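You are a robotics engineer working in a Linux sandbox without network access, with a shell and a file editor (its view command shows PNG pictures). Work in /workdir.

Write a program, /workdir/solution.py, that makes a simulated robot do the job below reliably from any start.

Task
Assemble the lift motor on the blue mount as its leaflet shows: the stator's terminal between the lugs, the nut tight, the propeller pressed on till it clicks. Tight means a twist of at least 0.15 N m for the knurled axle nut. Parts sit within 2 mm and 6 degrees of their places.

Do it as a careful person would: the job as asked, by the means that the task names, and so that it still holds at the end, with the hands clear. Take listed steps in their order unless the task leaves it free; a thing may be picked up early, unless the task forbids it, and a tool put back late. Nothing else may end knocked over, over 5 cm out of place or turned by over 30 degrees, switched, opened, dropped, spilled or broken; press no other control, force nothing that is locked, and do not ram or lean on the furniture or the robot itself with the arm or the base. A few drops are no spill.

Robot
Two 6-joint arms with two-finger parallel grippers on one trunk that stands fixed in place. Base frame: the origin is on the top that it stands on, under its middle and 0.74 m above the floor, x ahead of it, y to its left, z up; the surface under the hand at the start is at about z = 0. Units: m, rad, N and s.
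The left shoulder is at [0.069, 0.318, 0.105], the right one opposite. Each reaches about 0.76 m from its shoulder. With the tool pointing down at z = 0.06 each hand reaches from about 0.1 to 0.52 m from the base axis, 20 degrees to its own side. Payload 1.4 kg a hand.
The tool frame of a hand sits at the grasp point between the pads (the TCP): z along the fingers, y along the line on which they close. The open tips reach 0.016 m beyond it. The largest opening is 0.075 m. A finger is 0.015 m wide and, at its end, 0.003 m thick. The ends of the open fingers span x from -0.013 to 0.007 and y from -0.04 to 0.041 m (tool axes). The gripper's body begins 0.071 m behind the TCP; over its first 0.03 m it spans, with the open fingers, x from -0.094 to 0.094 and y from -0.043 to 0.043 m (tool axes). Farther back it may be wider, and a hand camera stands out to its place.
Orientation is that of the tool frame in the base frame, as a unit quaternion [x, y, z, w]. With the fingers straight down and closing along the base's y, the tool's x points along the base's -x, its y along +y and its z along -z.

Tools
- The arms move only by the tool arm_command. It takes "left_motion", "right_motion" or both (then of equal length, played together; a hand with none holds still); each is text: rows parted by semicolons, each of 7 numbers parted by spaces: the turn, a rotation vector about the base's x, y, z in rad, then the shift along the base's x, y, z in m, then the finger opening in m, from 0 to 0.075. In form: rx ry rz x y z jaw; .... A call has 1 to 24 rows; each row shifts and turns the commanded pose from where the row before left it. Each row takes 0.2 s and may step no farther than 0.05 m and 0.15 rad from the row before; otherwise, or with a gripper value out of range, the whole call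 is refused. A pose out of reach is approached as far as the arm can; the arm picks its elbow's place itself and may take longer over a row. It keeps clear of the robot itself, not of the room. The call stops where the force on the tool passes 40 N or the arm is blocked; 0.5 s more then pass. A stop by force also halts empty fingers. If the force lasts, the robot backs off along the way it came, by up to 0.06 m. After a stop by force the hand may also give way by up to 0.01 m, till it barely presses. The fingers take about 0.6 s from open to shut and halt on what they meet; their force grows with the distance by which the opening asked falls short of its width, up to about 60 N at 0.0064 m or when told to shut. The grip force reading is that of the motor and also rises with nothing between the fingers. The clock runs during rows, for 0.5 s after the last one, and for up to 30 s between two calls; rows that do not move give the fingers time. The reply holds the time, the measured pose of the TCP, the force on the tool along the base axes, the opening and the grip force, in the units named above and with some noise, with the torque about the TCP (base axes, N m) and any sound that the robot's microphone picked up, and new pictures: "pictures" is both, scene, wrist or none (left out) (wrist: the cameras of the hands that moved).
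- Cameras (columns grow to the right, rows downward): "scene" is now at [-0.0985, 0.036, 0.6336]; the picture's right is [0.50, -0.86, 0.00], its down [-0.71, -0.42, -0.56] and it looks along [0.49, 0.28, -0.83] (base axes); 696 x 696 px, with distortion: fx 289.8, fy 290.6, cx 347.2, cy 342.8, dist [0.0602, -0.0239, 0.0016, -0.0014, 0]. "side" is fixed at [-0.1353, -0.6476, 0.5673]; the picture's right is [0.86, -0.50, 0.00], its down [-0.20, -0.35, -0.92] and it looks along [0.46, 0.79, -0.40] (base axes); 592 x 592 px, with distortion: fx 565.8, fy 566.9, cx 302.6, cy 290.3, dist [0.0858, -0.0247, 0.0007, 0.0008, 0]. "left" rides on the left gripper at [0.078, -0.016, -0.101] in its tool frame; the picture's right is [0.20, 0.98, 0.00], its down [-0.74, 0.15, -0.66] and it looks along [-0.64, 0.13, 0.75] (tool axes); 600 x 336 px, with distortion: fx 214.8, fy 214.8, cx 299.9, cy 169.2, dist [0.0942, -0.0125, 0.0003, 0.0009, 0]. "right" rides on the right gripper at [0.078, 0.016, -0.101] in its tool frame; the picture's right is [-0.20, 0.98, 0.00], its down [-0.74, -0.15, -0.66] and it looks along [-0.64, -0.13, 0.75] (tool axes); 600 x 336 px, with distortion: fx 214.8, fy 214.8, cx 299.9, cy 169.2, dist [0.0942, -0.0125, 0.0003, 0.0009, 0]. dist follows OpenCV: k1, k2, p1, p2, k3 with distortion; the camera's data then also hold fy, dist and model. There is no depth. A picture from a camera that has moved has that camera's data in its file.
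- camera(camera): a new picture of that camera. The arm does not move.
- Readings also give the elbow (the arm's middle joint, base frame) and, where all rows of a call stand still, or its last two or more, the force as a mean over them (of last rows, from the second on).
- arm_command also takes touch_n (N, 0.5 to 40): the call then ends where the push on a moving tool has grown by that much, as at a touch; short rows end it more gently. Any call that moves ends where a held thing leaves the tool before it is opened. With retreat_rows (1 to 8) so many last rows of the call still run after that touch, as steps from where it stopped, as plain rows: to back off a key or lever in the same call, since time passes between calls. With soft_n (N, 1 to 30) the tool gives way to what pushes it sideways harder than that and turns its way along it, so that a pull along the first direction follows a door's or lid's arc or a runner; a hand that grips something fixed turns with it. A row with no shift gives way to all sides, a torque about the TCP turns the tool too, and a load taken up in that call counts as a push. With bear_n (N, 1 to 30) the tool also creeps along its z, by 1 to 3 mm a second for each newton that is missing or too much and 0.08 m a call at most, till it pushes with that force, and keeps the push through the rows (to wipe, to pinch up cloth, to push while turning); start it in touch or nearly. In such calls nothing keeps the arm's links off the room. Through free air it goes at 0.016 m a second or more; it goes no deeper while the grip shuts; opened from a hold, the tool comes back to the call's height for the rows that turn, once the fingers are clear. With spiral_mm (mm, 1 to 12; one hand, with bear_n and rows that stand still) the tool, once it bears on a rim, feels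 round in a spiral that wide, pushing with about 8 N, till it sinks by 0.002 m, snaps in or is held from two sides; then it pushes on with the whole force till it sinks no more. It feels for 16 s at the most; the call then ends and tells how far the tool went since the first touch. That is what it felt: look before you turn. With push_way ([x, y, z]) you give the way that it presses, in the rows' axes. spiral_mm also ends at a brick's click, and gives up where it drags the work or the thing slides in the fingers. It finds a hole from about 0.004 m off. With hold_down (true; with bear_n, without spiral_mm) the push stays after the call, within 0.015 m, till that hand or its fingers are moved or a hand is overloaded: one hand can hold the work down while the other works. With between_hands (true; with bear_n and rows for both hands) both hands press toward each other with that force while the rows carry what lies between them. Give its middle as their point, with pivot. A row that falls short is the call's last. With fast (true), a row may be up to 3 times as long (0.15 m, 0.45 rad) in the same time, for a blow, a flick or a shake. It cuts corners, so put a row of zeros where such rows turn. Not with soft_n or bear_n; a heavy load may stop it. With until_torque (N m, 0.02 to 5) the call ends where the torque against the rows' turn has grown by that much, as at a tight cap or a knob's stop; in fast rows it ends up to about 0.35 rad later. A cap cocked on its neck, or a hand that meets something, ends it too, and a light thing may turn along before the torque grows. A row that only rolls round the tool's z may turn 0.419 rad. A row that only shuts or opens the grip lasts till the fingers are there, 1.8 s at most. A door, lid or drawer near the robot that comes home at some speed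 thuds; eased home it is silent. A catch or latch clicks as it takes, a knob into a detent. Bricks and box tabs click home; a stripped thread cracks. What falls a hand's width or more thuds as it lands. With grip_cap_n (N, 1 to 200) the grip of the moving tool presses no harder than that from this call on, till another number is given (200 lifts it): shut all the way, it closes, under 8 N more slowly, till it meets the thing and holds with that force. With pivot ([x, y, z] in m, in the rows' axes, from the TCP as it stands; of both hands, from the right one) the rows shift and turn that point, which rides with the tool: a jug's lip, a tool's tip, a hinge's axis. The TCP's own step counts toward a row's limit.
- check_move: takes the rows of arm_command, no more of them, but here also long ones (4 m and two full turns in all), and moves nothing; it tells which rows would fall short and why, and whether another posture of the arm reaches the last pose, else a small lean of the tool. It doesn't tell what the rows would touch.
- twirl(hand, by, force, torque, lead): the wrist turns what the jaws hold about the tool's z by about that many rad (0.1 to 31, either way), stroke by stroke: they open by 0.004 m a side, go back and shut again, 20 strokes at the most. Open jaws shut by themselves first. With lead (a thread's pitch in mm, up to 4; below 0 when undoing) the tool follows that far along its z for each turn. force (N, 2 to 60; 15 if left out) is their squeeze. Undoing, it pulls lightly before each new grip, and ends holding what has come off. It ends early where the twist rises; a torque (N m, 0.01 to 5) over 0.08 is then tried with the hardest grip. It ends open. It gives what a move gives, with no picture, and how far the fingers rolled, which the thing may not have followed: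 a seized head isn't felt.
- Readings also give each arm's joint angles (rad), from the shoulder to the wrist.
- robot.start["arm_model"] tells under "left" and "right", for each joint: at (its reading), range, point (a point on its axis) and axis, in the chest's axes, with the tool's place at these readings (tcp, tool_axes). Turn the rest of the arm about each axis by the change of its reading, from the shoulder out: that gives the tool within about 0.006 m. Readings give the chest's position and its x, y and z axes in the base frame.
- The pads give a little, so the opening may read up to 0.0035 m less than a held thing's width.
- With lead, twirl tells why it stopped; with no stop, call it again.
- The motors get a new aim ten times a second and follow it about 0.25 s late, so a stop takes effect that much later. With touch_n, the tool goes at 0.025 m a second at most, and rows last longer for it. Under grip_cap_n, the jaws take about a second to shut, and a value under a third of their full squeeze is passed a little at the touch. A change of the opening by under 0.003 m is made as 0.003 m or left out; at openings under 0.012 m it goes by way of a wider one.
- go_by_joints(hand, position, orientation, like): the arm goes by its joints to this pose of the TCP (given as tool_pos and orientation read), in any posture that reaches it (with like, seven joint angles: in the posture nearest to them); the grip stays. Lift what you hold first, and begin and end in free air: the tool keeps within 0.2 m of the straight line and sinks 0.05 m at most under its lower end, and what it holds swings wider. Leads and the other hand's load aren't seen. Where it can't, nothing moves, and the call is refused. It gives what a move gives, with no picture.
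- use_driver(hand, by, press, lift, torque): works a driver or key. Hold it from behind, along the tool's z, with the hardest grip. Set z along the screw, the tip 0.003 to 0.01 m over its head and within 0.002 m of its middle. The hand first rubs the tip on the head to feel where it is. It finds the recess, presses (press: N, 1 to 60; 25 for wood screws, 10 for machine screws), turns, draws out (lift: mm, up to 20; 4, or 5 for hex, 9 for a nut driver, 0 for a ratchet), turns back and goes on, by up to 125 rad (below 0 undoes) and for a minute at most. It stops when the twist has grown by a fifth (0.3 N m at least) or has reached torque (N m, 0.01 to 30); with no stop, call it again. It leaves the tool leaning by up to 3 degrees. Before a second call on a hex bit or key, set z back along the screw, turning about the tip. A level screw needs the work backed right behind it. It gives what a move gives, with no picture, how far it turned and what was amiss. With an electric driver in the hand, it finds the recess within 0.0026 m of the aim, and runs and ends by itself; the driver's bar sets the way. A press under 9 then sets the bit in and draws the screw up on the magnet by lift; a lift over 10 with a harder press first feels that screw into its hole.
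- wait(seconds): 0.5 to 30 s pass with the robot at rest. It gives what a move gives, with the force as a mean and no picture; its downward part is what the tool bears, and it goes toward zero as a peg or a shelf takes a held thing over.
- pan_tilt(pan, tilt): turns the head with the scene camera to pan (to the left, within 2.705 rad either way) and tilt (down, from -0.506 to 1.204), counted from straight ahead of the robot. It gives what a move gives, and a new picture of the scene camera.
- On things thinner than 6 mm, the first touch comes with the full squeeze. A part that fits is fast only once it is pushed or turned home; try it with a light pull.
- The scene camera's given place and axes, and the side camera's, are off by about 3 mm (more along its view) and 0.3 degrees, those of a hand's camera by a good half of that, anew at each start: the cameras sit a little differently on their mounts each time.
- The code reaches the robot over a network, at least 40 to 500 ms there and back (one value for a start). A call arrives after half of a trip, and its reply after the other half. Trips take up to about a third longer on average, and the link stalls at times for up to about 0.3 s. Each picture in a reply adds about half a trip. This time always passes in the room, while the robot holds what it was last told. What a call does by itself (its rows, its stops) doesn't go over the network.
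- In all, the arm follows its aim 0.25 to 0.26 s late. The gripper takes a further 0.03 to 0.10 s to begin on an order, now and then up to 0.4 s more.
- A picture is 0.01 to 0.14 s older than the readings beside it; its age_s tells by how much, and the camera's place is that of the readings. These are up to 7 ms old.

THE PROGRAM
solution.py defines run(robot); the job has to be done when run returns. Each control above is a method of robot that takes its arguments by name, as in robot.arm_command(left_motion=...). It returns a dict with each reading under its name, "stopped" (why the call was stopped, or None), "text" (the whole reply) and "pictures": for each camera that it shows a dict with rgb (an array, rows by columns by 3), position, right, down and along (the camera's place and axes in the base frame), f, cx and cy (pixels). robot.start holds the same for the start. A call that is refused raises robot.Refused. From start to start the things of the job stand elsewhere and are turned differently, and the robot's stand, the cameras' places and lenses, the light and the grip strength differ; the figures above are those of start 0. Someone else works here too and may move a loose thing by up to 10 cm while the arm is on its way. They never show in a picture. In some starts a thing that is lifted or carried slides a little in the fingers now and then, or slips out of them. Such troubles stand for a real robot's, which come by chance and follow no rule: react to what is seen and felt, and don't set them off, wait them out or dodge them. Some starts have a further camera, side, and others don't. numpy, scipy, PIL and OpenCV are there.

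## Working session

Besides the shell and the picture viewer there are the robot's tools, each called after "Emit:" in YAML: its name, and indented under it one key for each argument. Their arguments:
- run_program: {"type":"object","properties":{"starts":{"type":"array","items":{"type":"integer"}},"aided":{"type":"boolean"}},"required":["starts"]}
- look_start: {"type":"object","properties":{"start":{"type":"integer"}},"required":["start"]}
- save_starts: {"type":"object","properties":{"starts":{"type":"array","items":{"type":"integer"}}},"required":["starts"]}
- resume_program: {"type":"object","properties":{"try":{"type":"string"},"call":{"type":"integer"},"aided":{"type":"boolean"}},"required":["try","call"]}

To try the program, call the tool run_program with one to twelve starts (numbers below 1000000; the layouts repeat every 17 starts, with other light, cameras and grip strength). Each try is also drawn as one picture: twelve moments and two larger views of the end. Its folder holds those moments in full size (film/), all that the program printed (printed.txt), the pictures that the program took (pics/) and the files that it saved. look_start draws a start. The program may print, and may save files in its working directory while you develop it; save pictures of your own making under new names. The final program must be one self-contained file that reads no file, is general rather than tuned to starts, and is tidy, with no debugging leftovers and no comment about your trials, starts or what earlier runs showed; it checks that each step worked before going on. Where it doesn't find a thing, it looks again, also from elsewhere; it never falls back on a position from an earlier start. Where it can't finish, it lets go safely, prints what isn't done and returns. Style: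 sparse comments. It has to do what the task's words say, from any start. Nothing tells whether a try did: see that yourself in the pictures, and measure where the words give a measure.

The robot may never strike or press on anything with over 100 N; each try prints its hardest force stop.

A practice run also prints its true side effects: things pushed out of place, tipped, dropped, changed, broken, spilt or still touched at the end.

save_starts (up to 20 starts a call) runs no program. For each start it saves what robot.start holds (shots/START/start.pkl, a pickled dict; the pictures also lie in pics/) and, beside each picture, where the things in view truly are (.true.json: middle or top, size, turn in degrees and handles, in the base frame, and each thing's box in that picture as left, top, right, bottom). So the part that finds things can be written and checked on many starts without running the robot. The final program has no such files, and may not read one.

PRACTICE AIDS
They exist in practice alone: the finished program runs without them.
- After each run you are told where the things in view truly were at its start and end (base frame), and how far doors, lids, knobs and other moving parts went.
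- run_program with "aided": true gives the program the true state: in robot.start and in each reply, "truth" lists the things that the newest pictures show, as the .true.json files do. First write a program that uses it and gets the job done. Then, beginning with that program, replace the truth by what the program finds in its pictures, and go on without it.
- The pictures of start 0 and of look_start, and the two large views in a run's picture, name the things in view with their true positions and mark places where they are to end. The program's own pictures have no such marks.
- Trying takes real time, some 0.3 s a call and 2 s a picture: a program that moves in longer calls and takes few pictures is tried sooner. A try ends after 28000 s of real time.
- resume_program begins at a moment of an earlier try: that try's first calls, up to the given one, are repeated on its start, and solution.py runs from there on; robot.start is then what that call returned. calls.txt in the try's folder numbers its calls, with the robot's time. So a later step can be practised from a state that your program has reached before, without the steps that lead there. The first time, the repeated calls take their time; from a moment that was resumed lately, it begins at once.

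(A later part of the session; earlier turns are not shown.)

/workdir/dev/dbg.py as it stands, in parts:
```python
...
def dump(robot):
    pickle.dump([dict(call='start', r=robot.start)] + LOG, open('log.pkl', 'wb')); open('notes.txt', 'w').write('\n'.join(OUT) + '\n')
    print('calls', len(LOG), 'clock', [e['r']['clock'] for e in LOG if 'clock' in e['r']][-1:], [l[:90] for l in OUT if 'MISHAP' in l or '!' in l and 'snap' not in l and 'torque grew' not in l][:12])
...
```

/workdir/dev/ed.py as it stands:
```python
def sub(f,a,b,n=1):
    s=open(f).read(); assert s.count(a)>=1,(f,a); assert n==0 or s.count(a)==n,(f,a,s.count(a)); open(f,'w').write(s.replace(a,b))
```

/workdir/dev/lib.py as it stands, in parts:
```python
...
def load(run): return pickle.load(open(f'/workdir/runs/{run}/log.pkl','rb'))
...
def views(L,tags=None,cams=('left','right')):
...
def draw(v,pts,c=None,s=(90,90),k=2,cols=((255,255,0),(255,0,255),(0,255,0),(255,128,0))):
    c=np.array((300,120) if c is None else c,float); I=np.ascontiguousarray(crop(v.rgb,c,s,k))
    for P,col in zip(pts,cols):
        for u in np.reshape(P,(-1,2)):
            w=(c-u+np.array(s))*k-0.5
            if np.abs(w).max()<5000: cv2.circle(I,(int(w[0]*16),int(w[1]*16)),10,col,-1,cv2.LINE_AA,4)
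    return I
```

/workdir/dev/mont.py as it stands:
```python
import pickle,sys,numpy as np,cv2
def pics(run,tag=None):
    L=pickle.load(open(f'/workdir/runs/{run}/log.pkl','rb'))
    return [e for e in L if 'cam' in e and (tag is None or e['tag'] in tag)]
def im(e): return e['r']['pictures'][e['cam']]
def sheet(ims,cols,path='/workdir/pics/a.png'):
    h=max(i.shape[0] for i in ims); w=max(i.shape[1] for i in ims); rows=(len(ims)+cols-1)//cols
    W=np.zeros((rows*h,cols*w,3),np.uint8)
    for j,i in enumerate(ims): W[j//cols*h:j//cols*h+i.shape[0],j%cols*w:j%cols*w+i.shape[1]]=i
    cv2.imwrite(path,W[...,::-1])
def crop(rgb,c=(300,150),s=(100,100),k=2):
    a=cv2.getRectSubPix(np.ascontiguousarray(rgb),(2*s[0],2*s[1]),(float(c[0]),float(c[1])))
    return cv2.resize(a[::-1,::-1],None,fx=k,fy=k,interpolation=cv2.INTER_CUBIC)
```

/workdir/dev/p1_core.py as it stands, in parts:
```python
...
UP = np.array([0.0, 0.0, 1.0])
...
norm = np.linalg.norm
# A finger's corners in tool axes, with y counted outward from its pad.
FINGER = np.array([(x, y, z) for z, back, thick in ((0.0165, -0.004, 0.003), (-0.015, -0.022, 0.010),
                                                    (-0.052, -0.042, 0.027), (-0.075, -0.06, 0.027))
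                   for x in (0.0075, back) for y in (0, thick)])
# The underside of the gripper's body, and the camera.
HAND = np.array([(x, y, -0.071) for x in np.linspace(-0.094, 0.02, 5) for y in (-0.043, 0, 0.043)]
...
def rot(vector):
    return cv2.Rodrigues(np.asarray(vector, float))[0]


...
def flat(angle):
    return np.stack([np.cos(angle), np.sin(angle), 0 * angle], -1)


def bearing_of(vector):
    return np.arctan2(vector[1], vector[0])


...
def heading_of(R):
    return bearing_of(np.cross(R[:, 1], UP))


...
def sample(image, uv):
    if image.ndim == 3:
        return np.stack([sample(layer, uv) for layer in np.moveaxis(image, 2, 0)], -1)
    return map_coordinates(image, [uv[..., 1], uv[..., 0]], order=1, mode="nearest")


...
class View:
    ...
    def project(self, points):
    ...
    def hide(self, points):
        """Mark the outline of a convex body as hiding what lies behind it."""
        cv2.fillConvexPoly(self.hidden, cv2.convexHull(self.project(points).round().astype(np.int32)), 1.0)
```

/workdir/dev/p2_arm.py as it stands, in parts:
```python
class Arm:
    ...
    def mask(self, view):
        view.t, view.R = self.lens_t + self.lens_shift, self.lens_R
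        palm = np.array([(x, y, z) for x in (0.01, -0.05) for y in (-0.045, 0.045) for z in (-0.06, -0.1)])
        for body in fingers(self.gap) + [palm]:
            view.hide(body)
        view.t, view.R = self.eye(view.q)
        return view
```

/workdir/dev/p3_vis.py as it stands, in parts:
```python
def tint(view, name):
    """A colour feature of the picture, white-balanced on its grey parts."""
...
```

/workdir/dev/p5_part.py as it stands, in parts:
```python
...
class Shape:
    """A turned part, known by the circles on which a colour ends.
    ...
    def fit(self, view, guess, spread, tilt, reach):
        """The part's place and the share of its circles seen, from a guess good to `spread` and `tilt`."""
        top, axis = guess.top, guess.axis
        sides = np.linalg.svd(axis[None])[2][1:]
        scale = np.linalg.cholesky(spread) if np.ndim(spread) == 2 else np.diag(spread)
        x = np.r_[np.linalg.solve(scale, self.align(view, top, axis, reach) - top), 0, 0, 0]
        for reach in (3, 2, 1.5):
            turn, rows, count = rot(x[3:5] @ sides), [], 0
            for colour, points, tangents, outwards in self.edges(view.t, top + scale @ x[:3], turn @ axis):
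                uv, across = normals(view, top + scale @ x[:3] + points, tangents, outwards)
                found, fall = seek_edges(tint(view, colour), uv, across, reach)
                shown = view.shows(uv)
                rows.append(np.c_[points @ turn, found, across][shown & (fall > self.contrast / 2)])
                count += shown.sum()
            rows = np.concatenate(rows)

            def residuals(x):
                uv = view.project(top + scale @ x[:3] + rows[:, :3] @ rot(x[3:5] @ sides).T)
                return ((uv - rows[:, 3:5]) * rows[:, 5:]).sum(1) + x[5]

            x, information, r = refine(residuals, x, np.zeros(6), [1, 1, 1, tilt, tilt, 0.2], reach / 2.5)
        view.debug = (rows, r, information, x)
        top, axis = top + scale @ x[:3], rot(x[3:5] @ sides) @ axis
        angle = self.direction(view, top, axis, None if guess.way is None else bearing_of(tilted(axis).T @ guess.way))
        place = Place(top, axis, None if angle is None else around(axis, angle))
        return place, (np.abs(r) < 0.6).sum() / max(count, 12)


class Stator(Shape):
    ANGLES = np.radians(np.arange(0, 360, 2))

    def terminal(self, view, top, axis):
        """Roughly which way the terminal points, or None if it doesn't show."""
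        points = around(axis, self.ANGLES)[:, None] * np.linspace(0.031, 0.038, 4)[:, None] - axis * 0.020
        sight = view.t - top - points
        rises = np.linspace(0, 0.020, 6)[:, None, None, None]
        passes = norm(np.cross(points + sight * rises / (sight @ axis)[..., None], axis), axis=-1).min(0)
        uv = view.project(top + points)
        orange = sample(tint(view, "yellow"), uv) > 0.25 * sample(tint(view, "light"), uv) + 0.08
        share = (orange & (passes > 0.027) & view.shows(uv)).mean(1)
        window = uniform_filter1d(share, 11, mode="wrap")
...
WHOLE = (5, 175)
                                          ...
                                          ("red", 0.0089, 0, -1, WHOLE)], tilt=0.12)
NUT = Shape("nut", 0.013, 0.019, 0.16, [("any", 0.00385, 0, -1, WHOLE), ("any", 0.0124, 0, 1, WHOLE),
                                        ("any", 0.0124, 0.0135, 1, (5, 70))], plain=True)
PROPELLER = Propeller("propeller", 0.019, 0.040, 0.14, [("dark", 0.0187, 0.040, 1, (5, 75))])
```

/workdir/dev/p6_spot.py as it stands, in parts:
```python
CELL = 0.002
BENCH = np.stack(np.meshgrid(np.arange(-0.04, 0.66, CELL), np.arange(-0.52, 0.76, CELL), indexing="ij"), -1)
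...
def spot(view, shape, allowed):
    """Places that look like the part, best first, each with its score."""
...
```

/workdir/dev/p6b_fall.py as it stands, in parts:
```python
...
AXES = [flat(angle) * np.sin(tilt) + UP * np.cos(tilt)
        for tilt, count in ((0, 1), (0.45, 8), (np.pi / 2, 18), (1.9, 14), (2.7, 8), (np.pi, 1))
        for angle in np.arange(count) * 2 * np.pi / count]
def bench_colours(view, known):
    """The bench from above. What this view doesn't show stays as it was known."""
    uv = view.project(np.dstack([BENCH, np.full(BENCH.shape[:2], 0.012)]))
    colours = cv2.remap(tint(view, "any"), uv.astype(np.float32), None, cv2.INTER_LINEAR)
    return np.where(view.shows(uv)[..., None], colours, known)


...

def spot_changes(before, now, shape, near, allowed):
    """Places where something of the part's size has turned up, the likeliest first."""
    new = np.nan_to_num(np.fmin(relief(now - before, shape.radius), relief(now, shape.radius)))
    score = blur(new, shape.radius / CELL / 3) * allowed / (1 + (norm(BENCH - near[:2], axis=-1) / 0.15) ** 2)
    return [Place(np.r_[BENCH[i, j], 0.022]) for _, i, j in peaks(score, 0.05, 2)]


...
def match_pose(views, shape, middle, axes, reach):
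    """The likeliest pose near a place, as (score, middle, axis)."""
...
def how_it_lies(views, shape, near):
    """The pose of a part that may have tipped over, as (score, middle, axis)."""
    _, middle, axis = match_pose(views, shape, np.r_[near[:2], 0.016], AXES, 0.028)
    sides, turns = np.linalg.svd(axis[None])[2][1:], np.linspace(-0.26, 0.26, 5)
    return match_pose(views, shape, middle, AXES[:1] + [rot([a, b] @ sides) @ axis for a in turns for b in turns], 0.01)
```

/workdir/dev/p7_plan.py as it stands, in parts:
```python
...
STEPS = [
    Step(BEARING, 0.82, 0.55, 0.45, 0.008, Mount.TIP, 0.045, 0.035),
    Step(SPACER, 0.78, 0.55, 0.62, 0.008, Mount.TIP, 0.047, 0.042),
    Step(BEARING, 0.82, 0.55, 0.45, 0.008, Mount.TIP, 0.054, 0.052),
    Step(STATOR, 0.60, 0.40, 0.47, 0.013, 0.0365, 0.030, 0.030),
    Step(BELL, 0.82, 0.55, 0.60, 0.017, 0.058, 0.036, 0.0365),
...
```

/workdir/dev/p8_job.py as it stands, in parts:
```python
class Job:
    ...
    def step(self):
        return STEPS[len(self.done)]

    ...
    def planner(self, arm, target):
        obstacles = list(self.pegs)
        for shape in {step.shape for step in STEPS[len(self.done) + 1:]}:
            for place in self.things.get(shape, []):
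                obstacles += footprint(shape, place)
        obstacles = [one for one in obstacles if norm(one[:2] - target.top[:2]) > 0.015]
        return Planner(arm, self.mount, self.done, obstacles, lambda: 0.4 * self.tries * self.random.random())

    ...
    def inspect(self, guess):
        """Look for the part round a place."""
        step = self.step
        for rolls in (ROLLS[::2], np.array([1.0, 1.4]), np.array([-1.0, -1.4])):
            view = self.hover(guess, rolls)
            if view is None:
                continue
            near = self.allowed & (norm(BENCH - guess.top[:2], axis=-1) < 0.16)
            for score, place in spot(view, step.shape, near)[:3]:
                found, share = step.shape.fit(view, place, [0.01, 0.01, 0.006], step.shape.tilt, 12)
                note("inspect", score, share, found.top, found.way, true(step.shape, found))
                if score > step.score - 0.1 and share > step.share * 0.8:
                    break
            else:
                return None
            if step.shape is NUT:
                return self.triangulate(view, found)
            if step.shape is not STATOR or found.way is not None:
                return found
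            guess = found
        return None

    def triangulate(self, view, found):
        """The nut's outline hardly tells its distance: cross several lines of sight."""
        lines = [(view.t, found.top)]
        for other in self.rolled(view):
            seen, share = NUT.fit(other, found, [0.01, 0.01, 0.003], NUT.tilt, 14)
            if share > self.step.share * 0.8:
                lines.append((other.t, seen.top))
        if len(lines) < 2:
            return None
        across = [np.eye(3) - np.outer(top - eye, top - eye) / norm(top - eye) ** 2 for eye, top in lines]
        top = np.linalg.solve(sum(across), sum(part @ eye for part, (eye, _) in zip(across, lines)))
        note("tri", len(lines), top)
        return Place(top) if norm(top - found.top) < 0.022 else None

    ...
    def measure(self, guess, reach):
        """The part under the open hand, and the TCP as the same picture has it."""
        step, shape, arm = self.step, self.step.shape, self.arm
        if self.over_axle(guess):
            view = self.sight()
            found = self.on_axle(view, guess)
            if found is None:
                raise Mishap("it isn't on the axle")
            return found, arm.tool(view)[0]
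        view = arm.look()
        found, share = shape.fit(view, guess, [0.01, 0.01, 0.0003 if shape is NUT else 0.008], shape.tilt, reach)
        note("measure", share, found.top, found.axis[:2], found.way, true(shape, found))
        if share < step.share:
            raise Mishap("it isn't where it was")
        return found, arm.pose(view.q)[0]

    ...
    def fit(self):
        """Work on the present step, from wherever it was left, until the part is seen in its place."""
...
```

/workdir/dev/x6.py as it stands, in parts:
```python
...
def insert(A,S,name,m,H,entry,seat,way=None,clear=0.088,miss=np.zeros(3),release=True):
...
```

```bash
cd /workdir/dev; python - <<'E'
from ed import sub
sub('p1_core.py','''FINGER = np.array([(x, y, z) for z, back, thick in ((0.0165, -0.004, 0.003), (-0.015, -0.022, 0.010),
                                                    (-0.052, -0.042, 0.027), (-0.075, -0.06, 0.027))
                   for x in (0.0075, back) for y in (0, thick)])''','''FINGER = np.array([(x, y, z) for z, back, thick in ((0.0165, -0.004, 0.003), (-0.015, -0.022, 0.010),
                                                    (-0.04, -0.05, 0.021), (-0.054, -0.092, 0.027),
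                                                    (-0.075, -0.092, 0.027))
                   for x in (0.0075, back) for y in (0, thick)])''')
sub('p2_arm.py','''            view.hide(body)
''','''            view.hide(np.maximum(body, [-0.045, -1, -1]))
''')
sub('p5_part.py','''        return place, (np.abs(r) < 0.6).sum() / max(count, 12)
''','''        return place, (np.abs(r) < 0.6).sum() / max(count, 12)

    def locate(self, view, guess, rise, reach):
        """Like fit, for a part that lies loose and whose height is good to `rise`."""
        return self.fit(view, guess, [0.01, 0.01, rise], self.tilt, reach)


class Nut(Shape):
    def locate(self, view, guess, rise, reach):
        """Its steel can be as grey as what it lies on, so its dark bore counts too."""
        found, share = super().locate(view, guess, rise, reach)
        ring = flat(np.linspace(0, 6, 12))
        bore, top = (sample(tint(view, "light"), view.project(found.top + ring * r)) for r in (0.0015, 0.008))
        return found, share + 0.5 * (0.6 - bore.mean() / (np.percentile(top, 20) + 1e-3))
''')
sub('p5_part.py','''NUT = Shape("nut", 0.013, 0.019, 0.16, [("any", 0.00385, 0, -1, WHOLE), ("any", 0.0124, 0, 1, WHOLE),
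                                        ("any", 0.0124, 0.0135, 1, (5, 70))], plain=True)''','''NUT = Nut("nut", 0.013, 0.019, 0.16, [("any", 0.00385, 0, -1, WHOLE), ("any", 0.0124, 0, 1, WHOLE),
                                      ("any", 0.0124, 0.0135, 1, (5, 70))], plain=True)''')
sub('p8_job.py','step.shape.fit(view, place, [0.01, 0.01, 0.006], step.shape.tilt, 12)','step.shape.locate(view, place, 0.006, 12)')
sub('p8_job.py','NUT.fit(other, found, [0.01, 0.01, 0.003], NUT.tilt, 14)','NUT.locate(other, found, 0.003, 14)')
sub('p8_job.py','shape.fit(view, guess, [0.01, 0.01, 0.0003 if shape is NUT else 0.008], shape.tilt, reach)','shape.locate(view, guess, 0.0003 if shape is NUT else 0.008, reach)')
sub('p6b_fall.py','''def spot_changes(''','''def spot_neighbours(colours):
    """The wooden boards that carry other people's parts, as upright cylinders."""
    r, g, b = np.moveaxis(np.nan_to_num(colours), 2, 0)
    wood = np.uint8((r - g > 0.04) & (g - b > 0.08) & (r - g < 1.5 * (g - b)))
    _, labels, sizes, _ = cv2.connectedComponentsWithStats(cv2.dilate(wood, np.ones((3, 3))))
    for label in np.flatnonzero(sizes[1:, cv2.CC_STAT_AREA] * CELL ** 2 > 0.004) + 1:
        cv2.fillConvexPoly(wood, cv2.convexHull(cv2.findNonZero(np.uint8(labels == label))), 2)
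    return [[x, y, 0.02, 0.07] for x, y in BENCH[::15, ::15][wood[::15, ::15] == 2]]


def spot_changes(''')
sub('p8_job.py','''        obstacles = list(self.pegs)
''','''        obstacles = self.pegs + spot_neighbours(self.bench)
''')
E
cat > /tmp/m9.py <<'E'
import sys,glob; sys.path.insert(0,'/workdir/dev')
from lib import *
ims=[]
for d in sorted(glob.glob('/workdir/runs/027*')):
    run=d.split('/')[-1]; L=load(run); arms,V=views(L[:6],cams=('scene',))
    B=np.full((*BENCH.shape[:2],3),np.nan,np.float32)
    B=bench_colours(V[0],B)
    rgb=np.nan_to_num(np.exp(B*1.7)-0.2)
    I=np.ascontiguousarray(np.clip(rgb*130,0,255).astype(np.uint8))
    for x,y,r,h in spot_neighbours(B): cv2.circle(I,(int((y-BENCH[0,0,1])/CELL),int((x-BENCH[0,0,0])/CELL)),int(r/CELL),(0,255,0))
    ims.append(np.ascontiguousarray(I[::-1,::-1][:,200:]))
sheet(ims,4)
E
python /tmp/m9.py
```

```text
(no output)
```

View /workdir/pics/a.png

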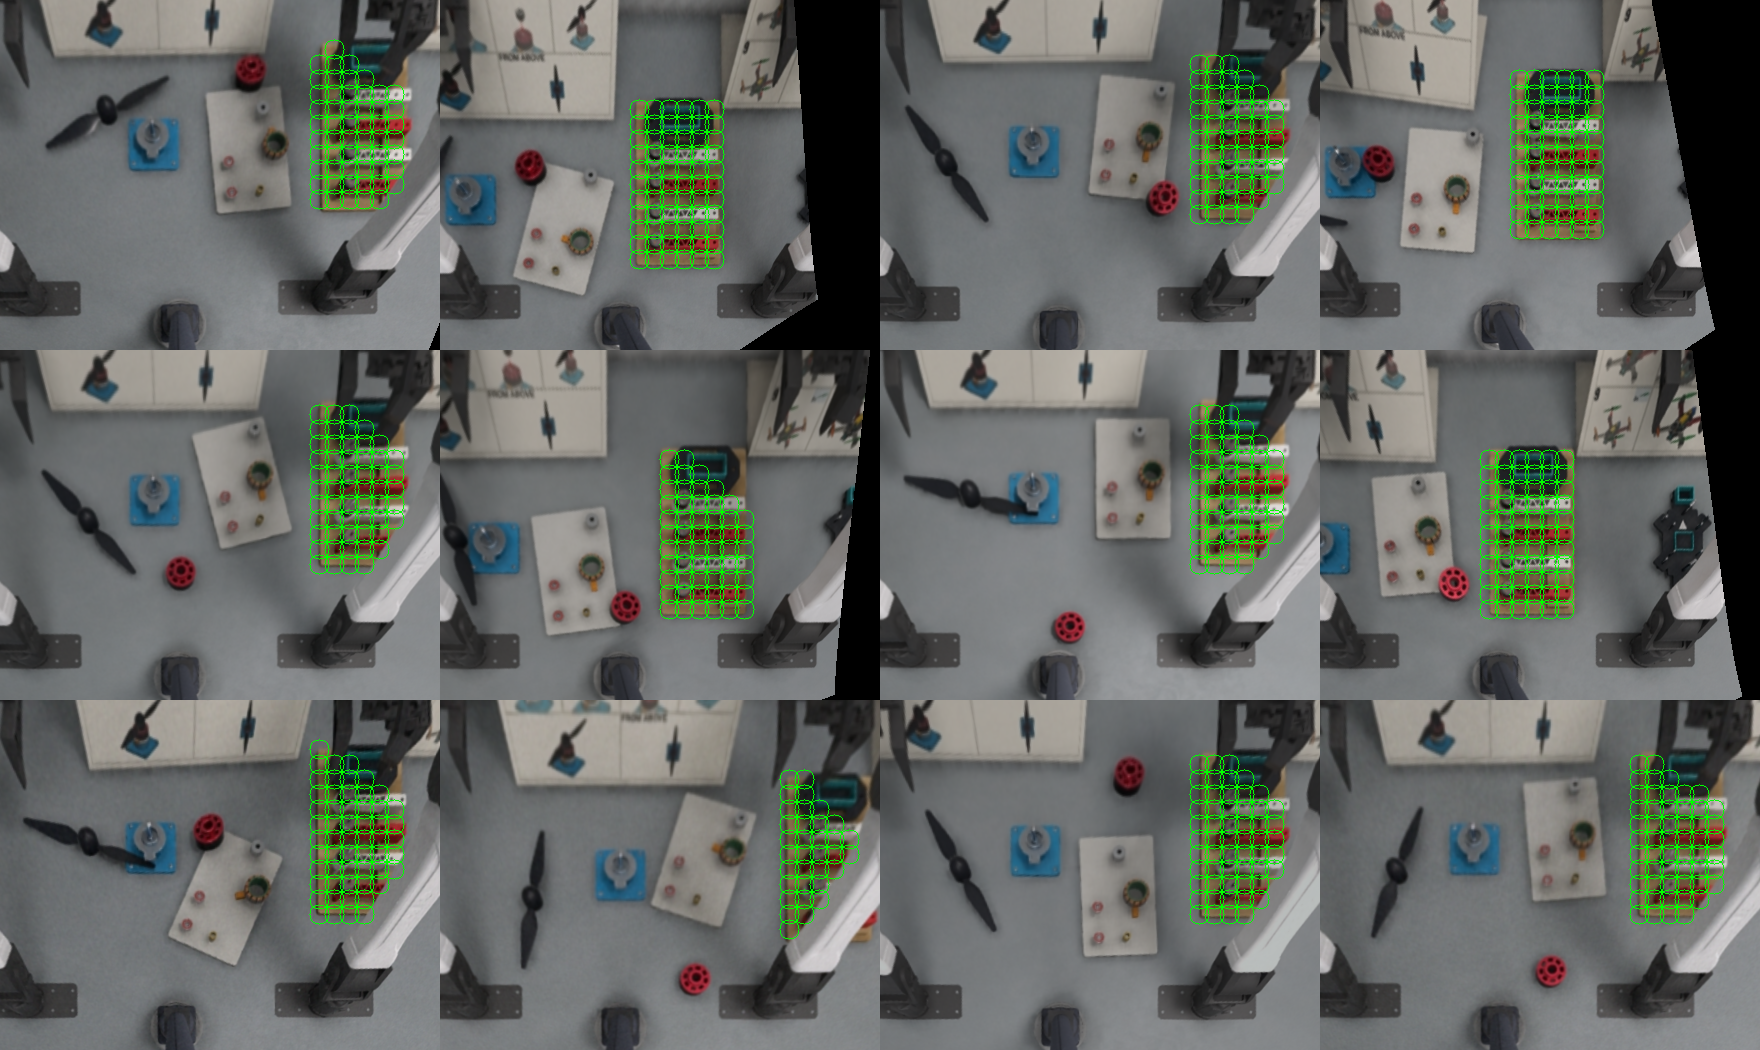

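```bash
cd /workdir/dev; python - <<'E'
from ed import sub
sub('p6b_fall.py','''    return [[x, y, 0.02, 0.07] for x, y in BENCH[::15, ::15][wood[::15, ::15] == 2]]''','''    inside = cv2.erode(wood, np.ones((17, 17)))[::10, ::10] == 2
    return [[x, y, 0.02, 0.07] for x, y in BENCH[::10, ::10][inside]]''')
E
cd /workdir; cat > /tmp/m10.py <<'E'
import sys,glob; sys.path.insert(0,'/workdir/dev')
from lib import *
run=sys.argv[1]; L=load(run); arms,V=views(L); ims=[]
for c in map(int,sys.argv[2:]):
    v=[v for v in V if v.i<=c][-1]; ims.append(np.ascontiguousarray(np.clip(draw(v,[],c=(300,150),s=(200,150),k=1.2).astype(float)**0.7*5.8,0,255).astype(np.uint8)))
sheet(ims,4)
E
python /tmp/m10.py 026_start54 44 53 67 76 83 96 104 113 122 131 140; sed -n '/^94 lies/,/^145/p' runs/026_start54/notes.txt | cut -c1-140
```

```text
94 lies 0.722 [271.2 195.2 16.0] 36.023 -130.127 T(273 200 z-32-69 t132 y-126.0)
100 lies 0.698 [273.2 201.2 8.0] 90.000 100.000 T(273 200 z-32-69 t132 y-126.0)
101 overturn left 6.084 [271.6 210.6 12.1] -1.000 0.660 [205.6 86.4 29.4] -1.590 -0.660
104 reach [1.2 1.5 0.5] T(265 185 z-9-47 t90 y-31.0) [273.2 201.2 8.0]
106 grip 0.000
106 MISHAP the fingers didn't close on it
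106 == propeller 2
117 lies 0.789 [274.6 180.0 14.0] 90.000 52.552 T(277 178 z-9-47 t90 y-35.0)
118 overturn left 8.925 [279.4 186.3 19.4] 1.390 -0.660 [403.1 282.4 28.1] -1.310 0.660
122 reach [-0.5 0.6 -0.9] T(277 178 z-9-47 t90 y-35.0) [274.6 180.0 14.0]
124 grip 0.031
124 MISHAP the fingers didn't close on it
124 == propeller 3
135 lies 0.715 [272.7 178.6 12.0] 90.000 52.552 T(274 177 z-9-47 t90 y-38.0)
136 overturn left 5.104 [277.5 184.8 17.4] 1.400 -0.660 [273.9 351.9 28.1] -1.320 0.660
140 reach [-0.6 1.4 0.0] T(274 177 z-9-47 t90 y-38.0) [272.7 178.6 12.0]
142 grip 0.030
142 MISHAP the fingers didn't close on it
145 == nut 0
```

View /workdir/pics/a.png

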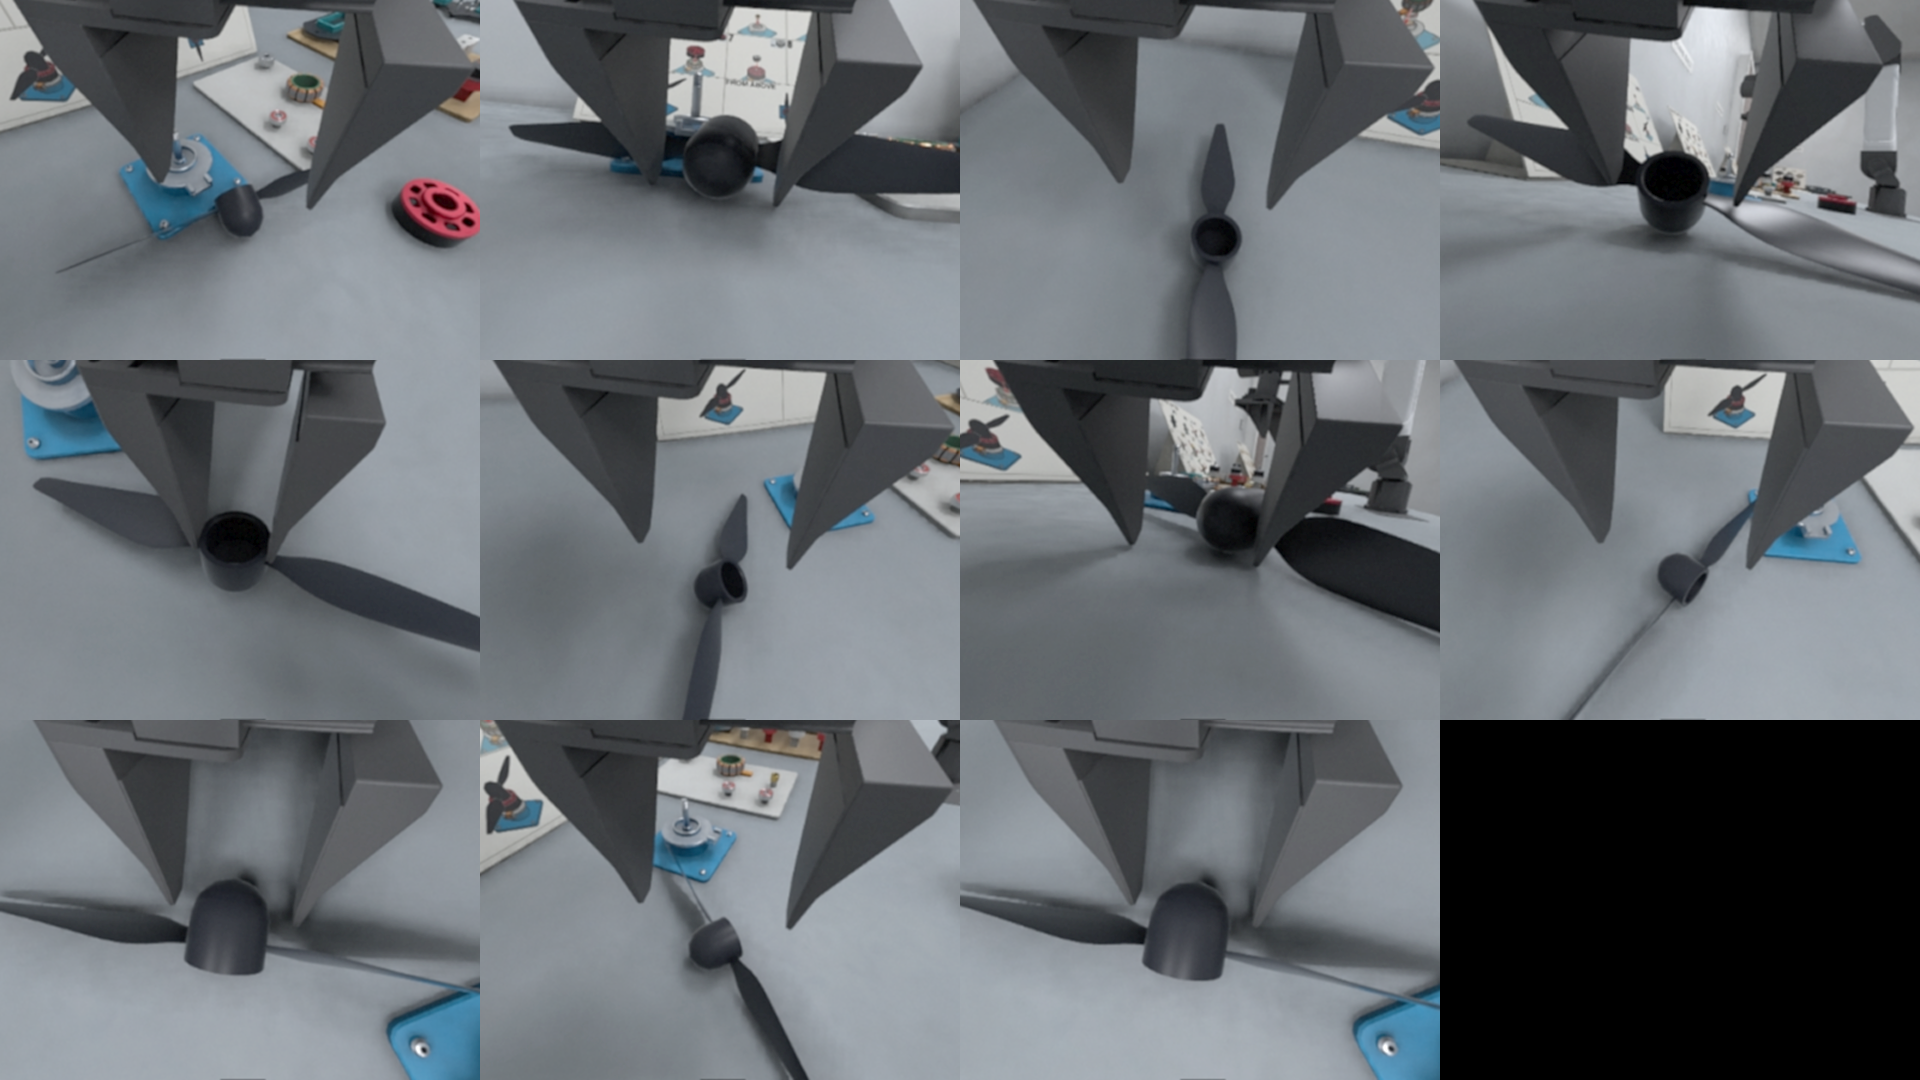

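```bash
cd /workdir/dev; cat collect.py lies.py; python collect.py 026; python collect.py 027
```

```text
# collect 3-view sets behind "lies" notes into /tmp/lies.pkl
import sys; sys.path.insert(0,'/workdir/dev')
from lib import *
import glob,os,re
NAMES={'bearing': 'ball', 'bell': 'rotor bell', 'spacer': 'brass', 'nut': 'axle nut', 'propeller': 'spinner','stator':'stator'}
if os.path.exists('/tmp/lies.pkl'): C=pickle.load(open('/tmp/lies.pkl','rb'))
else:
    C=[dict(run=k['run'],i=k['i'],name=k['name'],views=k['views'],near=k['c'],truth=k['truth']) for k in pickle.load(open('/tmp/fallen.pkl','rb'))]
for d in sorted(glob.glob('/workdir/runs/%s*'%sys.argv[1])):
    run=d.split('/')[-1]
    if any(k['run']==run for k in C): continue
    L=load(run); arms,V=views(L); seen=[]
    for l in open(d+'/notes.txt'):
        if ' lies ' not in l: continue
        i=int(l.split()[0]); m=np.array(re.search(r'\[(.*?)\]',l).group(1).split(),float)/1000
        vs=[v for v in V if v.i<=i][-3:]; name=vs[0].tag.split(':')[0]
        T=[t for v in vs for t in v.e['r'].get('truth',[]) if NAMES[name] in t['name'] and norm((t['centre']-m)[:2])<0.025]
        if not T and any(n==name and norm(m-o)<.02 for n,o in seen): continue
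        seen.append((name,m))
        C.append(dict(run=run,i=i,name=name,views=vs,near=m,truth=T[0] if T else None))
    for v in V: v.e=v.A=None
for k in C:
    for v in k['views']: v.cache={}; v.hidden=v.hidden.astype(np.uint8)
pickle.dump(C,open('/tmp/lies.pkl','wb')); print(len(C))
import sys; sys.path.insert(0,'/workdir/dev')
from lib import *
C=pickle.load(open('/tmp/lies.pkl','rb')); SH={s.shape.name:s.shape for s in STEPS}
for name in sys.argv[1:]:
    good=[];bad=[]
    for k in C:
        if k['name']!=name: continue
        s,m,a=how_it_lies(k['views'],SH[name],k['near']); t=k['truth']; tilt=np.degrees(np.arccos(np.clip(a[2],-1,1)))
        for v in k['views']: v.cache={}
        if t is None: bad.append('%.2f'%s); continue
        tt=t['tilt']; rev=SH[name] in REVERSIBLE
        err=abs(wrap(tilt-tt,180)) if rev else abs(tilt-tt)
        if rev: err=min(err,abs(wrap(tilt+tt,180)))
        az=wrap(np.degrees(bearing_of(a))-t['yaw']-90,180) if tt==90 else 0
        good.append('%s@%d:%.2f/t%d%s'%(k['run'][1:3]+k['run'][-2:],k['i'],s,tt,'(e%d a%d)'%(err,az) if err>12 or abs(az)>12 else ''))
    print(name,' '.join(good)); print('   false',' '.join(bad),flush=True)
118
125
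```

```bash
cd /workdir; cat > /tmp/m11.py <<'E'
import sys,glob; sys.path.insert(0,'/workdir/dev')
from lib import *
C=[k for k in pickle.load(open('/tmp/lies.pkl','rb')) if k['name']=='propeller']
pickle.dump(C,open('/tmp/liesp.pkl','wb'))
for k in C:
    t=k['truth']; out=[]
    for v in k['views']:
        b=spot(v,PROPELLER,norm(BENCH-k['near'][:2],axis=-1)<0.04)
        out.append('%.2f %s %d'%(b[0][0],(b[0][1].top[:2]*1000).round(),np.degrees(bearing_of(b[0][1].way))) if b else '-')
    print(k['run'],k['i'],t and (t['centre'],t['tilt'],t['yaw']),out)
E
python /tmp/m11.py
```

```text
024_start35 289 ([0.263, 0.199, 0.019], 107, -112.0) ['0.69 [257. 193.] 140', '0.71 [257. 193.] 140', '0.68 [257. 197.] 140']
024_start36 294 ([0.368, 0.461, 0.019], 107, -152.0) ['0.64 [389. 477.] 145', '0.62 [389. 481.] 145', '0.58 [389. 469.] 140']
024_start39 282 ([0.294, 0.433, 0.019], 90, -24.0) ['0.56 [289. 429.] 155', '0.70 [289. 425.] 155', '0.66 [297. 425.] 160']
024_start43 290 ([0.279, 0.344, 0.019], 90, -178.0) ['0.57 [285. 357.] 5', '0.75 [281. 361.] 0', '0.67 [281. 357.] 5']
024_start47 242 ([0.282, 0.117, 0.017], 180, -36.0) ['0.77 [289. 117.] 55', '0.78 [285. 117.] 55', '0.77 [289. 117.] 55']
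024_start50 226 ([0.245, 0.608, 0.019], 90, 167.0) ['0.64 [249. 629.] 165', '0.67 [245. 629.] 165', '0.58 [249. 621.] 170']
025_start51 482 ([0.314, 0.608, 0.017], 180, 106.0) ['0.88 [329. 613.] 14', '0.76 [321. 617.] 14', '0.86 [341. 609.] 14']
025_start51 506 ([0.085, 0.061, 0.019], 133, -8.0) ['0.66 [97. 53.] 70', '0.69 [101.  57.] 70', '0.78 [89. 57.] 75']
025_start51 512 ([0.085, 0.061, 0.019], 133, -8.0) ['0.64 [97. 45.] 70', '0.63 [97. 45.] 65', '0.69 [89. 45.] 70']
025_start51 530 ([0.084, 0.06, 0.019], 132, -26.0) ['0.65 [97. 49.] 80', '0.61 [97. 57.] 80', '0.74 [89. 41.] 75']
025_start51 554 ([0.098, 0.635, 0.019], 161, 143.0) ['0.75 [101. 641.] 59', '0.62 [ 93. 645.] 55', '0.86 [117. 645.] 55']
025_start51 578 ([0.244, 0.575, 0.017], 180, -72.0) ['0.84 [261. 581.] 20', '0.75 [253. 585.] 20', '0.75 [261. 573.] 20']
025_start51 584 None ['-', '-', '-']
025_start51 590 None ['-', '-', '-']
025_start51 599 None ['-', '-', '0.47 [209. -43.] 90']
025_start51 619 ([0.244, 0.575, 0.017], 180, -72.0) ['0.84 [249. 581.] 20', '0.75 [253. 581.] 20', '0.85 [269. 577.] 20']
025_start51 642 ([0.098, 0.052, 0.019], 132, 163.0) ['0.77 [105.  37.] 80', '0.66 [109.  45.] 85', '0.83 [101.  41.] 75']
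025_start51 648 ([0.098, 0.052, 0.019], 132, 163.0) ['0.68 [105.  29.] 80', '0.65 [109.  45.] 85', '0.79 [97. 21.] 75']
025_start51 672 ([0.272, 0.456, 0.019], 162, -89.0) ['0.73 [277. 461.] 5', '0.80 [285. 465.] 10', '0.82 [289. 457.] 5']
025_start51 695 ([0.094, 0.047, 0.019], 107, 163.0) ['0.63 [101.  41.] 95', '0.59 [105.  41.] 95', '0.84 [97. 41.] 90']
025_start51 701 ([0.094, 0.047, 0.019], 107, 163.0) ['0.53 [101.  25.] 95', '0.64 [101.  41.] 100', '0.80 [97. 33.] 90']
025_start51 721 ([0.084, 0.04, 0.019], 107, 170.0) ['0.75 [89. 29.] 95', '0.58 [89. 29.] 95', '0.86 [85. 33.] 95']
025_start51 744 ([0.259, 0.481, 0.019], 90, -123.0) ['0.59 [261. 485.] 59', '0.76 [257. 493.] 59', '0.59 [261. 481.] 50']
025_start51 754 ([0.259, 0.481, 0.019], 90, -123.0) ['0.60 [265. 481.] 50', '0.58 [261. 485.] 59', '0.66 [257. 481.] 55']
025_start52 555 ([0.338, 0.215, 0.02], 0, 53.0) ['0.82 [329. 221.] 140', '0.75 [325. 217.] 140', '0.75 [337. 221.] 140']
026_start53 40 ([0.358, 0.468, 0.019], 107, -131.0) ['0.63 [365. 473.] 165', '0.63 [361. 477.] 165', '0.55 [357. 469.] 160']
026_start53 63 ([0.209, 0.599, 0.02], 0, 138.0) ['0.87 [209. 597.] 45', '0.84 [209. 593.] 50', '0.84 [209. 597.] 45']
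026_start53 69 ([0.209, 0.599, 0.02], 0, 138.0) ['0.85 [209. 597.] 45', '0.79 [209. 593.] 50', '0.85 [209. 597.] 45']
026_start53 93 None ['0.59 [545. 429.] 135', '0.50 [533. 453.] 145', '0.49 [513. 441.] 125']
026_start53 99 ([0.21, 0.598, 0.02], 0, 139.0) ['0.89 [209. 593.] 50', '0.89 [213. 593.] 50', '0.88 [209. 593.] 50']
026_start53 105 ([0.21, 0.598, 0.02], 0, 139.0) ['0.87 [213. 593.] 50', '0.80 [213. 593.] 50', '0.86 [213. 593.] 50']
026_start54 48 ([0.289, 0.033, 0.019], 107, 156.0) ['0.56 [297.  33.] 85', '0.62 [297.  33.] 80', '0.58 [293.  29.] 75']
026_start54 71 ([0.355, 0.306, 0.017], 180, -80.0) ['0.82 [369. 309.] 10', '0.86 [357. 313.] 10', '0.80 [361. 301.] 10']
026_start54 94 ([0.273, 0.2, 0.019], 132, -126.0) ['0.87 [269. 201.] 150', '0.82 [273. 201.] 150', '0.75 [269. 201.] 155']
026_start54 100 ([0.273, 0.2, 0.019], 132, -126.0) ['0.79 [269. 201.] 150', '0.86 [269. 201.] 150', '0.69 [277. 205.] 150']
026_start54 117 ([0.277, 0.178, 0.019], 90, -35.0) ['0.67 [273. 173.] 145', '0.70 [273. 173.] 145', '0.64 [273. 177.] 150']
026_start54 135 ([0.274, 0.177, 0.019], 90, -38.0) ['0.64 [273. 173.] 145', '0.63 [273. 173.] 140', '0.68 [273. 173.] 145']
```

```bash
cd /workdir/dev; python - <<'E'
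from ed import sub
sub('p6b_fall.py','''    """The pose of a part that may have tipped over, as (score, middle, axis)."""
    _, middle, axis = match_pose(views, shape, np.r_[near[:2], 0.016], AXES, 0.028)
    sides, turns = np.linalg.svd(axis[None])[2][1:], np.linspace(-0.26, 0.26, 5)
    return match_pose(views, shape, middle, AXES[:1] + [rot([a, b] @ sides) @ axis for a in turns for b in turns], 0.01)''','''    """The pose of a part that may have tipped over, as (score, middle, axis, the line of its blades)."""
    middle = np.r_[near[:2], 0.016]
    if shape is PROPELLER:
        # It can only roll round its blades.
        seen = [pair for view in views for pair in spot(view, shape, norm(BENCH - near[:2], axis=-1) < 0.05)]
        if not seen:
            return 0, middle, UP, None
        way = max(seen, key=lambda pair: pair[0])[1].way
        axes = [rot(way * angle) @ UP for angle in np.radians(np.arange(0, 360, 10))]
        return *match_pose(views, shape, middle, axes, 0.028), way
    _, middle, axis = match_pose(views, shape, middle, AXES, 0.028)
    sides, turns = np.linalg.svd(axis[None])[2][1:], np.linspace(-0.26, 0.26, 5)
    axes = AXES[:1] + [rot([a, b] @ sides) @ axis for a in turns for b in turns]
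    return *match_pose(views, shape, middle, axes, 0.01), None''')
sub('lies.py','s,m,a=how','s,m,a,_=how')
E
cat > /tmp/m12.py <<'E'
import sys,glob; sys.path.insert(0,'/workdir/dev')
from lib import *
C=pickle.load(open('/tmp/liesp.pkl','rb'))
for k in C:
    t=k['truth']; s,m,a,w=how_it_lies(k['views'],PROPELLER,k['near'])
    for v in k['views']: v.cache={}
    print(k['run'],k['i'],'%.2f'%s,t and ((m-t['centre'])*1000).round(),round(np.degrees(np.arccos(np.clip(a[2],-1,1)))),round(np.degrees(bearing_of(a))),t and (t['tilt'],t['yaw']))
E
python /tmp/m12.py
```

```text
024_start35 289 0.74 [-2. -2. -5.] 110 50 (107, -112.0)
024_start36 294 0.72 [8. 6. 1.] 100 -125 (107, -152.0)
024_start39 282 0.81 [-4. -2.  3.] 90 65 (90, -24.0)
024_start43 290 0.80 [ 0.  4. -1.] 90 -90 (90, -178.0)
024_start47 242 0.75 [ 0.  2. -7.] 180 -35 (180, -36.0)
024_start50 226 0.78 [0. 4. 1.] 90 -105 (90, 167.0)
025_start51 482 0.81 [ 7. -5.  3.] 180 -75 (180, 106.0)
025_start51 506 0.74 [-0. -4.  1.] 130 165 (133, -8.0)
025_start51 512 0.74 [ 1. -5.  1.] 130 160 (133, -8.0)
025_start51 530 0.76 [ 1. -2.  1.] 130 165 (132, -26.0)
025_start51 554 0.78 [ 5. -2.  3.] 160 -35 (161, 143.0)
025_start51 578 0.76 [ 4. -4.  3.] 180 -70 (180, -72.0)
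025_start51 584 0.00 None 0 0 None
025_start51 590 0.10 None 90 -50 None
025_start51 599 0.17 None 180 0 None
025_start51 619 0.80 [ 5. -2.  1.] 180 -70 (180, -72.0)
025_start51 642 0.69 [ 2. -2.  1.] 130 165 (132, 163.0)
025_start51 648 0.70 [ 2. -2.  1.] 130 165 (132, 163.0)
025_start51 672 0.75 [ 3. -2. -3.] 170 -85 (162, -89.0)
025_start51 695 0.71 [ 0. -3.  1.] 110 180 (107, 163.0)
025_start51 701 0.70 [ 0. -5. -1.] 100 180 (107, 163.0)
025_start51 721 0.71 [ 0. -1.  1.] 110 -175 (107, 170.0)
025_start51 744 0.76 [ 2. -4.  1.] 90 -30 (90, -123.0)
025_start51 754 0.79 [ 4. -4.  1.] 90 -35 (90, -123.0)
025_start52 555 0.71 [-6.  3. -6.] 0 0 (0, 53.0)
026_start53 40 0.74 [-2. -6.  1.] 100 -105 (107, -131.0)
026_start53 63 0.77 [-2. -6.  4.] 0 0 (0, 138.0)
026_start53 69 0.77 [-2. -6.  4.] 0 0 (0, 138.0)
026_start53 93 0.27 None 150 45 None
026_start53 99 0.77 [-1. -7.  4.] 0 0 (0, 139.0)
026_start53 105 0.77 [-1. -7.  4.] 0 0 (0, 139.0)
026_start54 48 0.64 [-2.  2. -3.] 100 170 (107, 156.0)
026_start54 71 0.77 [-2. -1. -7.] 180 -80 (180, -80.0)
026_start54 94 0.74 [ 0.  3. -9.] 140 60 (132, -126.0)
026_start54 100 0.70 [  0.   1. -11.] 140 60 (132, -126.0)
026_start54 117 0.77 [-2.  2. -5.] 90 55 (90, -35.0)
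026_start54 135 0.71 [-1.  2. -7.] 90 55 (90, -38.0)
```

```bash
cd /workdir; cat > /tmp/m13.py <<'E'
import sys,glob,re; sys.path.insert(0,'/workdir/dev')
from lib import *
SH={s.shape.name:s.shape for s in STEPS}; ims=[]
for run in ('026_start53','026_start54','025_start51','025_start52'):
    L=load(run); arms,V=views(L); last=None
    for l in open(f'/workdir/runs/{run}/notes.txt'):
        w=l.split()
        if ' lies ' in l: last=l
        if ' reach ' in l:
            i=int(w[0]); v=[v for v in V if v.i<=i][-1]; shape=SH[v.tag.split(':')[0]]
            m=np.array(re.search(r'\[(.*?)\]',last).group(1).split(),float)/1000; t,a=np.radians(np.array(last.split('] ')[1].split()[:2],float))
            axis=flat(a)*np.sin(t)+UP*np.cos(t)
            s,seen,_=match_pose([v],shape,m,[axis],0.014); ray=(m-v.t)/norm(m-v.t); d=seen-m; d-=ray*(d@ray)
            R=v.R@arms[v.side].lens_R.T
            print(run,i,shape.name,'%.2f'%s,(d*1000).round(1),'pitch %.2f'%np.arcsin(R[:,2]@flat(heading_of(R))),'tool',(R.T@d*1000).round(1))
            ims.append(draw(v,[v.project(m),v.project(m+d)],c=v.project(m),s=(60,60),k=2))
sheet(ims[:24],8)
E
python /tmp/m13.py
```

```text
026_start53 45 propeller 0.71 [-0.1  1.5  2.3] pitch 0.32 tool [-2.1  0.5 -1.7]
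026_start53 163 nut 0.40 [ 1.2 -0.6  1.5] pitch 0.22 tool [-1.6  0.  -1.2]
026_start53 213 nut 0.48 [0.1 1.8 0.7] pitch -0.12 tool [-0.8  1.6 -0.8]
026_start54 53 propeller 0.71 [1.2 1.1 4.2] pitch 0.66 tool [-3.3  1.4 -2.8]
026_start54 76 propeller 0.57 [ 1.9 -1.1  8.5] pitch 0.88 tool [-7.5  1.6 -4.3]
026_start54 104 propeller 0.61 [-12.8  -4.3   0.4] pitch 0.66 tool [ -1.8 -13.4   0.9]
026_start54 122 propeller 0.74 [-6.2 -6.9  0.6] pitch -0.66 tool [7.7 0.7 5.2]
026_start54 140 propeller 0.69 [-8.8 -8.   1.1] pitch -0.66 tool [9.9 2.2 6.4]
026_start54 203 nut 0.42 [-3.1  3.6  0. ] pitch 0.77 tool [-0.4  4.8  0.4]
026_start54 256 nut 0.41 [-9.2  1.4 -0.8] pitch -0.57 tool [7.  3.3 5.3]
025_start51 113 spacer 0.67 [-1.6 -0.  -1.1] pitch 0.54 tool [ 0.8 -1.6  0.8]
025_start51 182 bell 0.06 [  1.4  -4.9 -12. ] pitch 0.04 tool [ 3.9 -3.8 11.9]
025_start51 248 nut 0.23 [0.5 0.7 1.1] pitch 0.65 tool [-0.9  0.8 -0.7]
025_start51 342 nut 0.46 [-0.3 -1.6 -1. ] pitch -0.01 tool [ 1.2 -1.1  1. ]
025_start51 487 propeller 0.68 [3.8 2.9 6.4] pitch 0.88 tool [-6.1 -4.5 -2.6]
025_start51 517 propeller 0.72 [ 0.6  6.8 -0.7] pitch -0.02 tool [2.  6.6 0.6]
025_start51 535 propeller 0.68 [-14.2  -1.4   0.4] pitch -0.74 tool [10.8 -0.6  9.3]
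025_start51 559 propeller 0.78 [-0.4 -0.1  1.4] pitch 0.89 tool [-1.2  0.2 -0.7]
025_start51 624 propeller 0.60 [3.1 3.6 9.8] pitch 0.88 tool [-9.  -4.2 -4.4]
025_start51 654 propeller 0.58 [-14.2  -1.2  -1.4] pitch -0.64 tool [10.6 -0.8  9.7]
025_start51 677 propeller 0.65 [7.7 2.5 1.2] pitch 0.33 tool [-2.2 -7.8 -0.6]
025_start51 707 propeller 0.71 [-13.4  -5.9  -1.6] pitch -0.66 tool [10.3 -3.4  9.9]
025_start51 726 propeller 0.79 [ 0.4  1.3 -2.8] pitch 0.68 tool [ 2.3 -1.2  1.7]
025_start51 745 propeller 0.80 [0.8 1.  0.4] pitch 0.02 tool [-0.7  1.1 -0.4]
025_start51 755 propeller 0.81 [ 0.6  0.7 -0. ] pitch 0.02 tool [0.2 0.9 0. ]
025_start52 51 bearing 0.61 [-3.  -1.3 -3.9] pitch 0.55 tool [3.  3.1 2.7]
025_start52 126 spacer 0.69 [ 0.  -2.2 -0.3] pitch -0.60 tool [0.7 2.  0.8]
025_start52 464 nut 0.29 [0. 0. 0.] pitch 0.66 tool [0. 0. 0.]
025_start52 488 nut 0.37 [-0.1 -2.   0.9] pitch -0.23 tool [-1.7 -0.1 -1.3]
```

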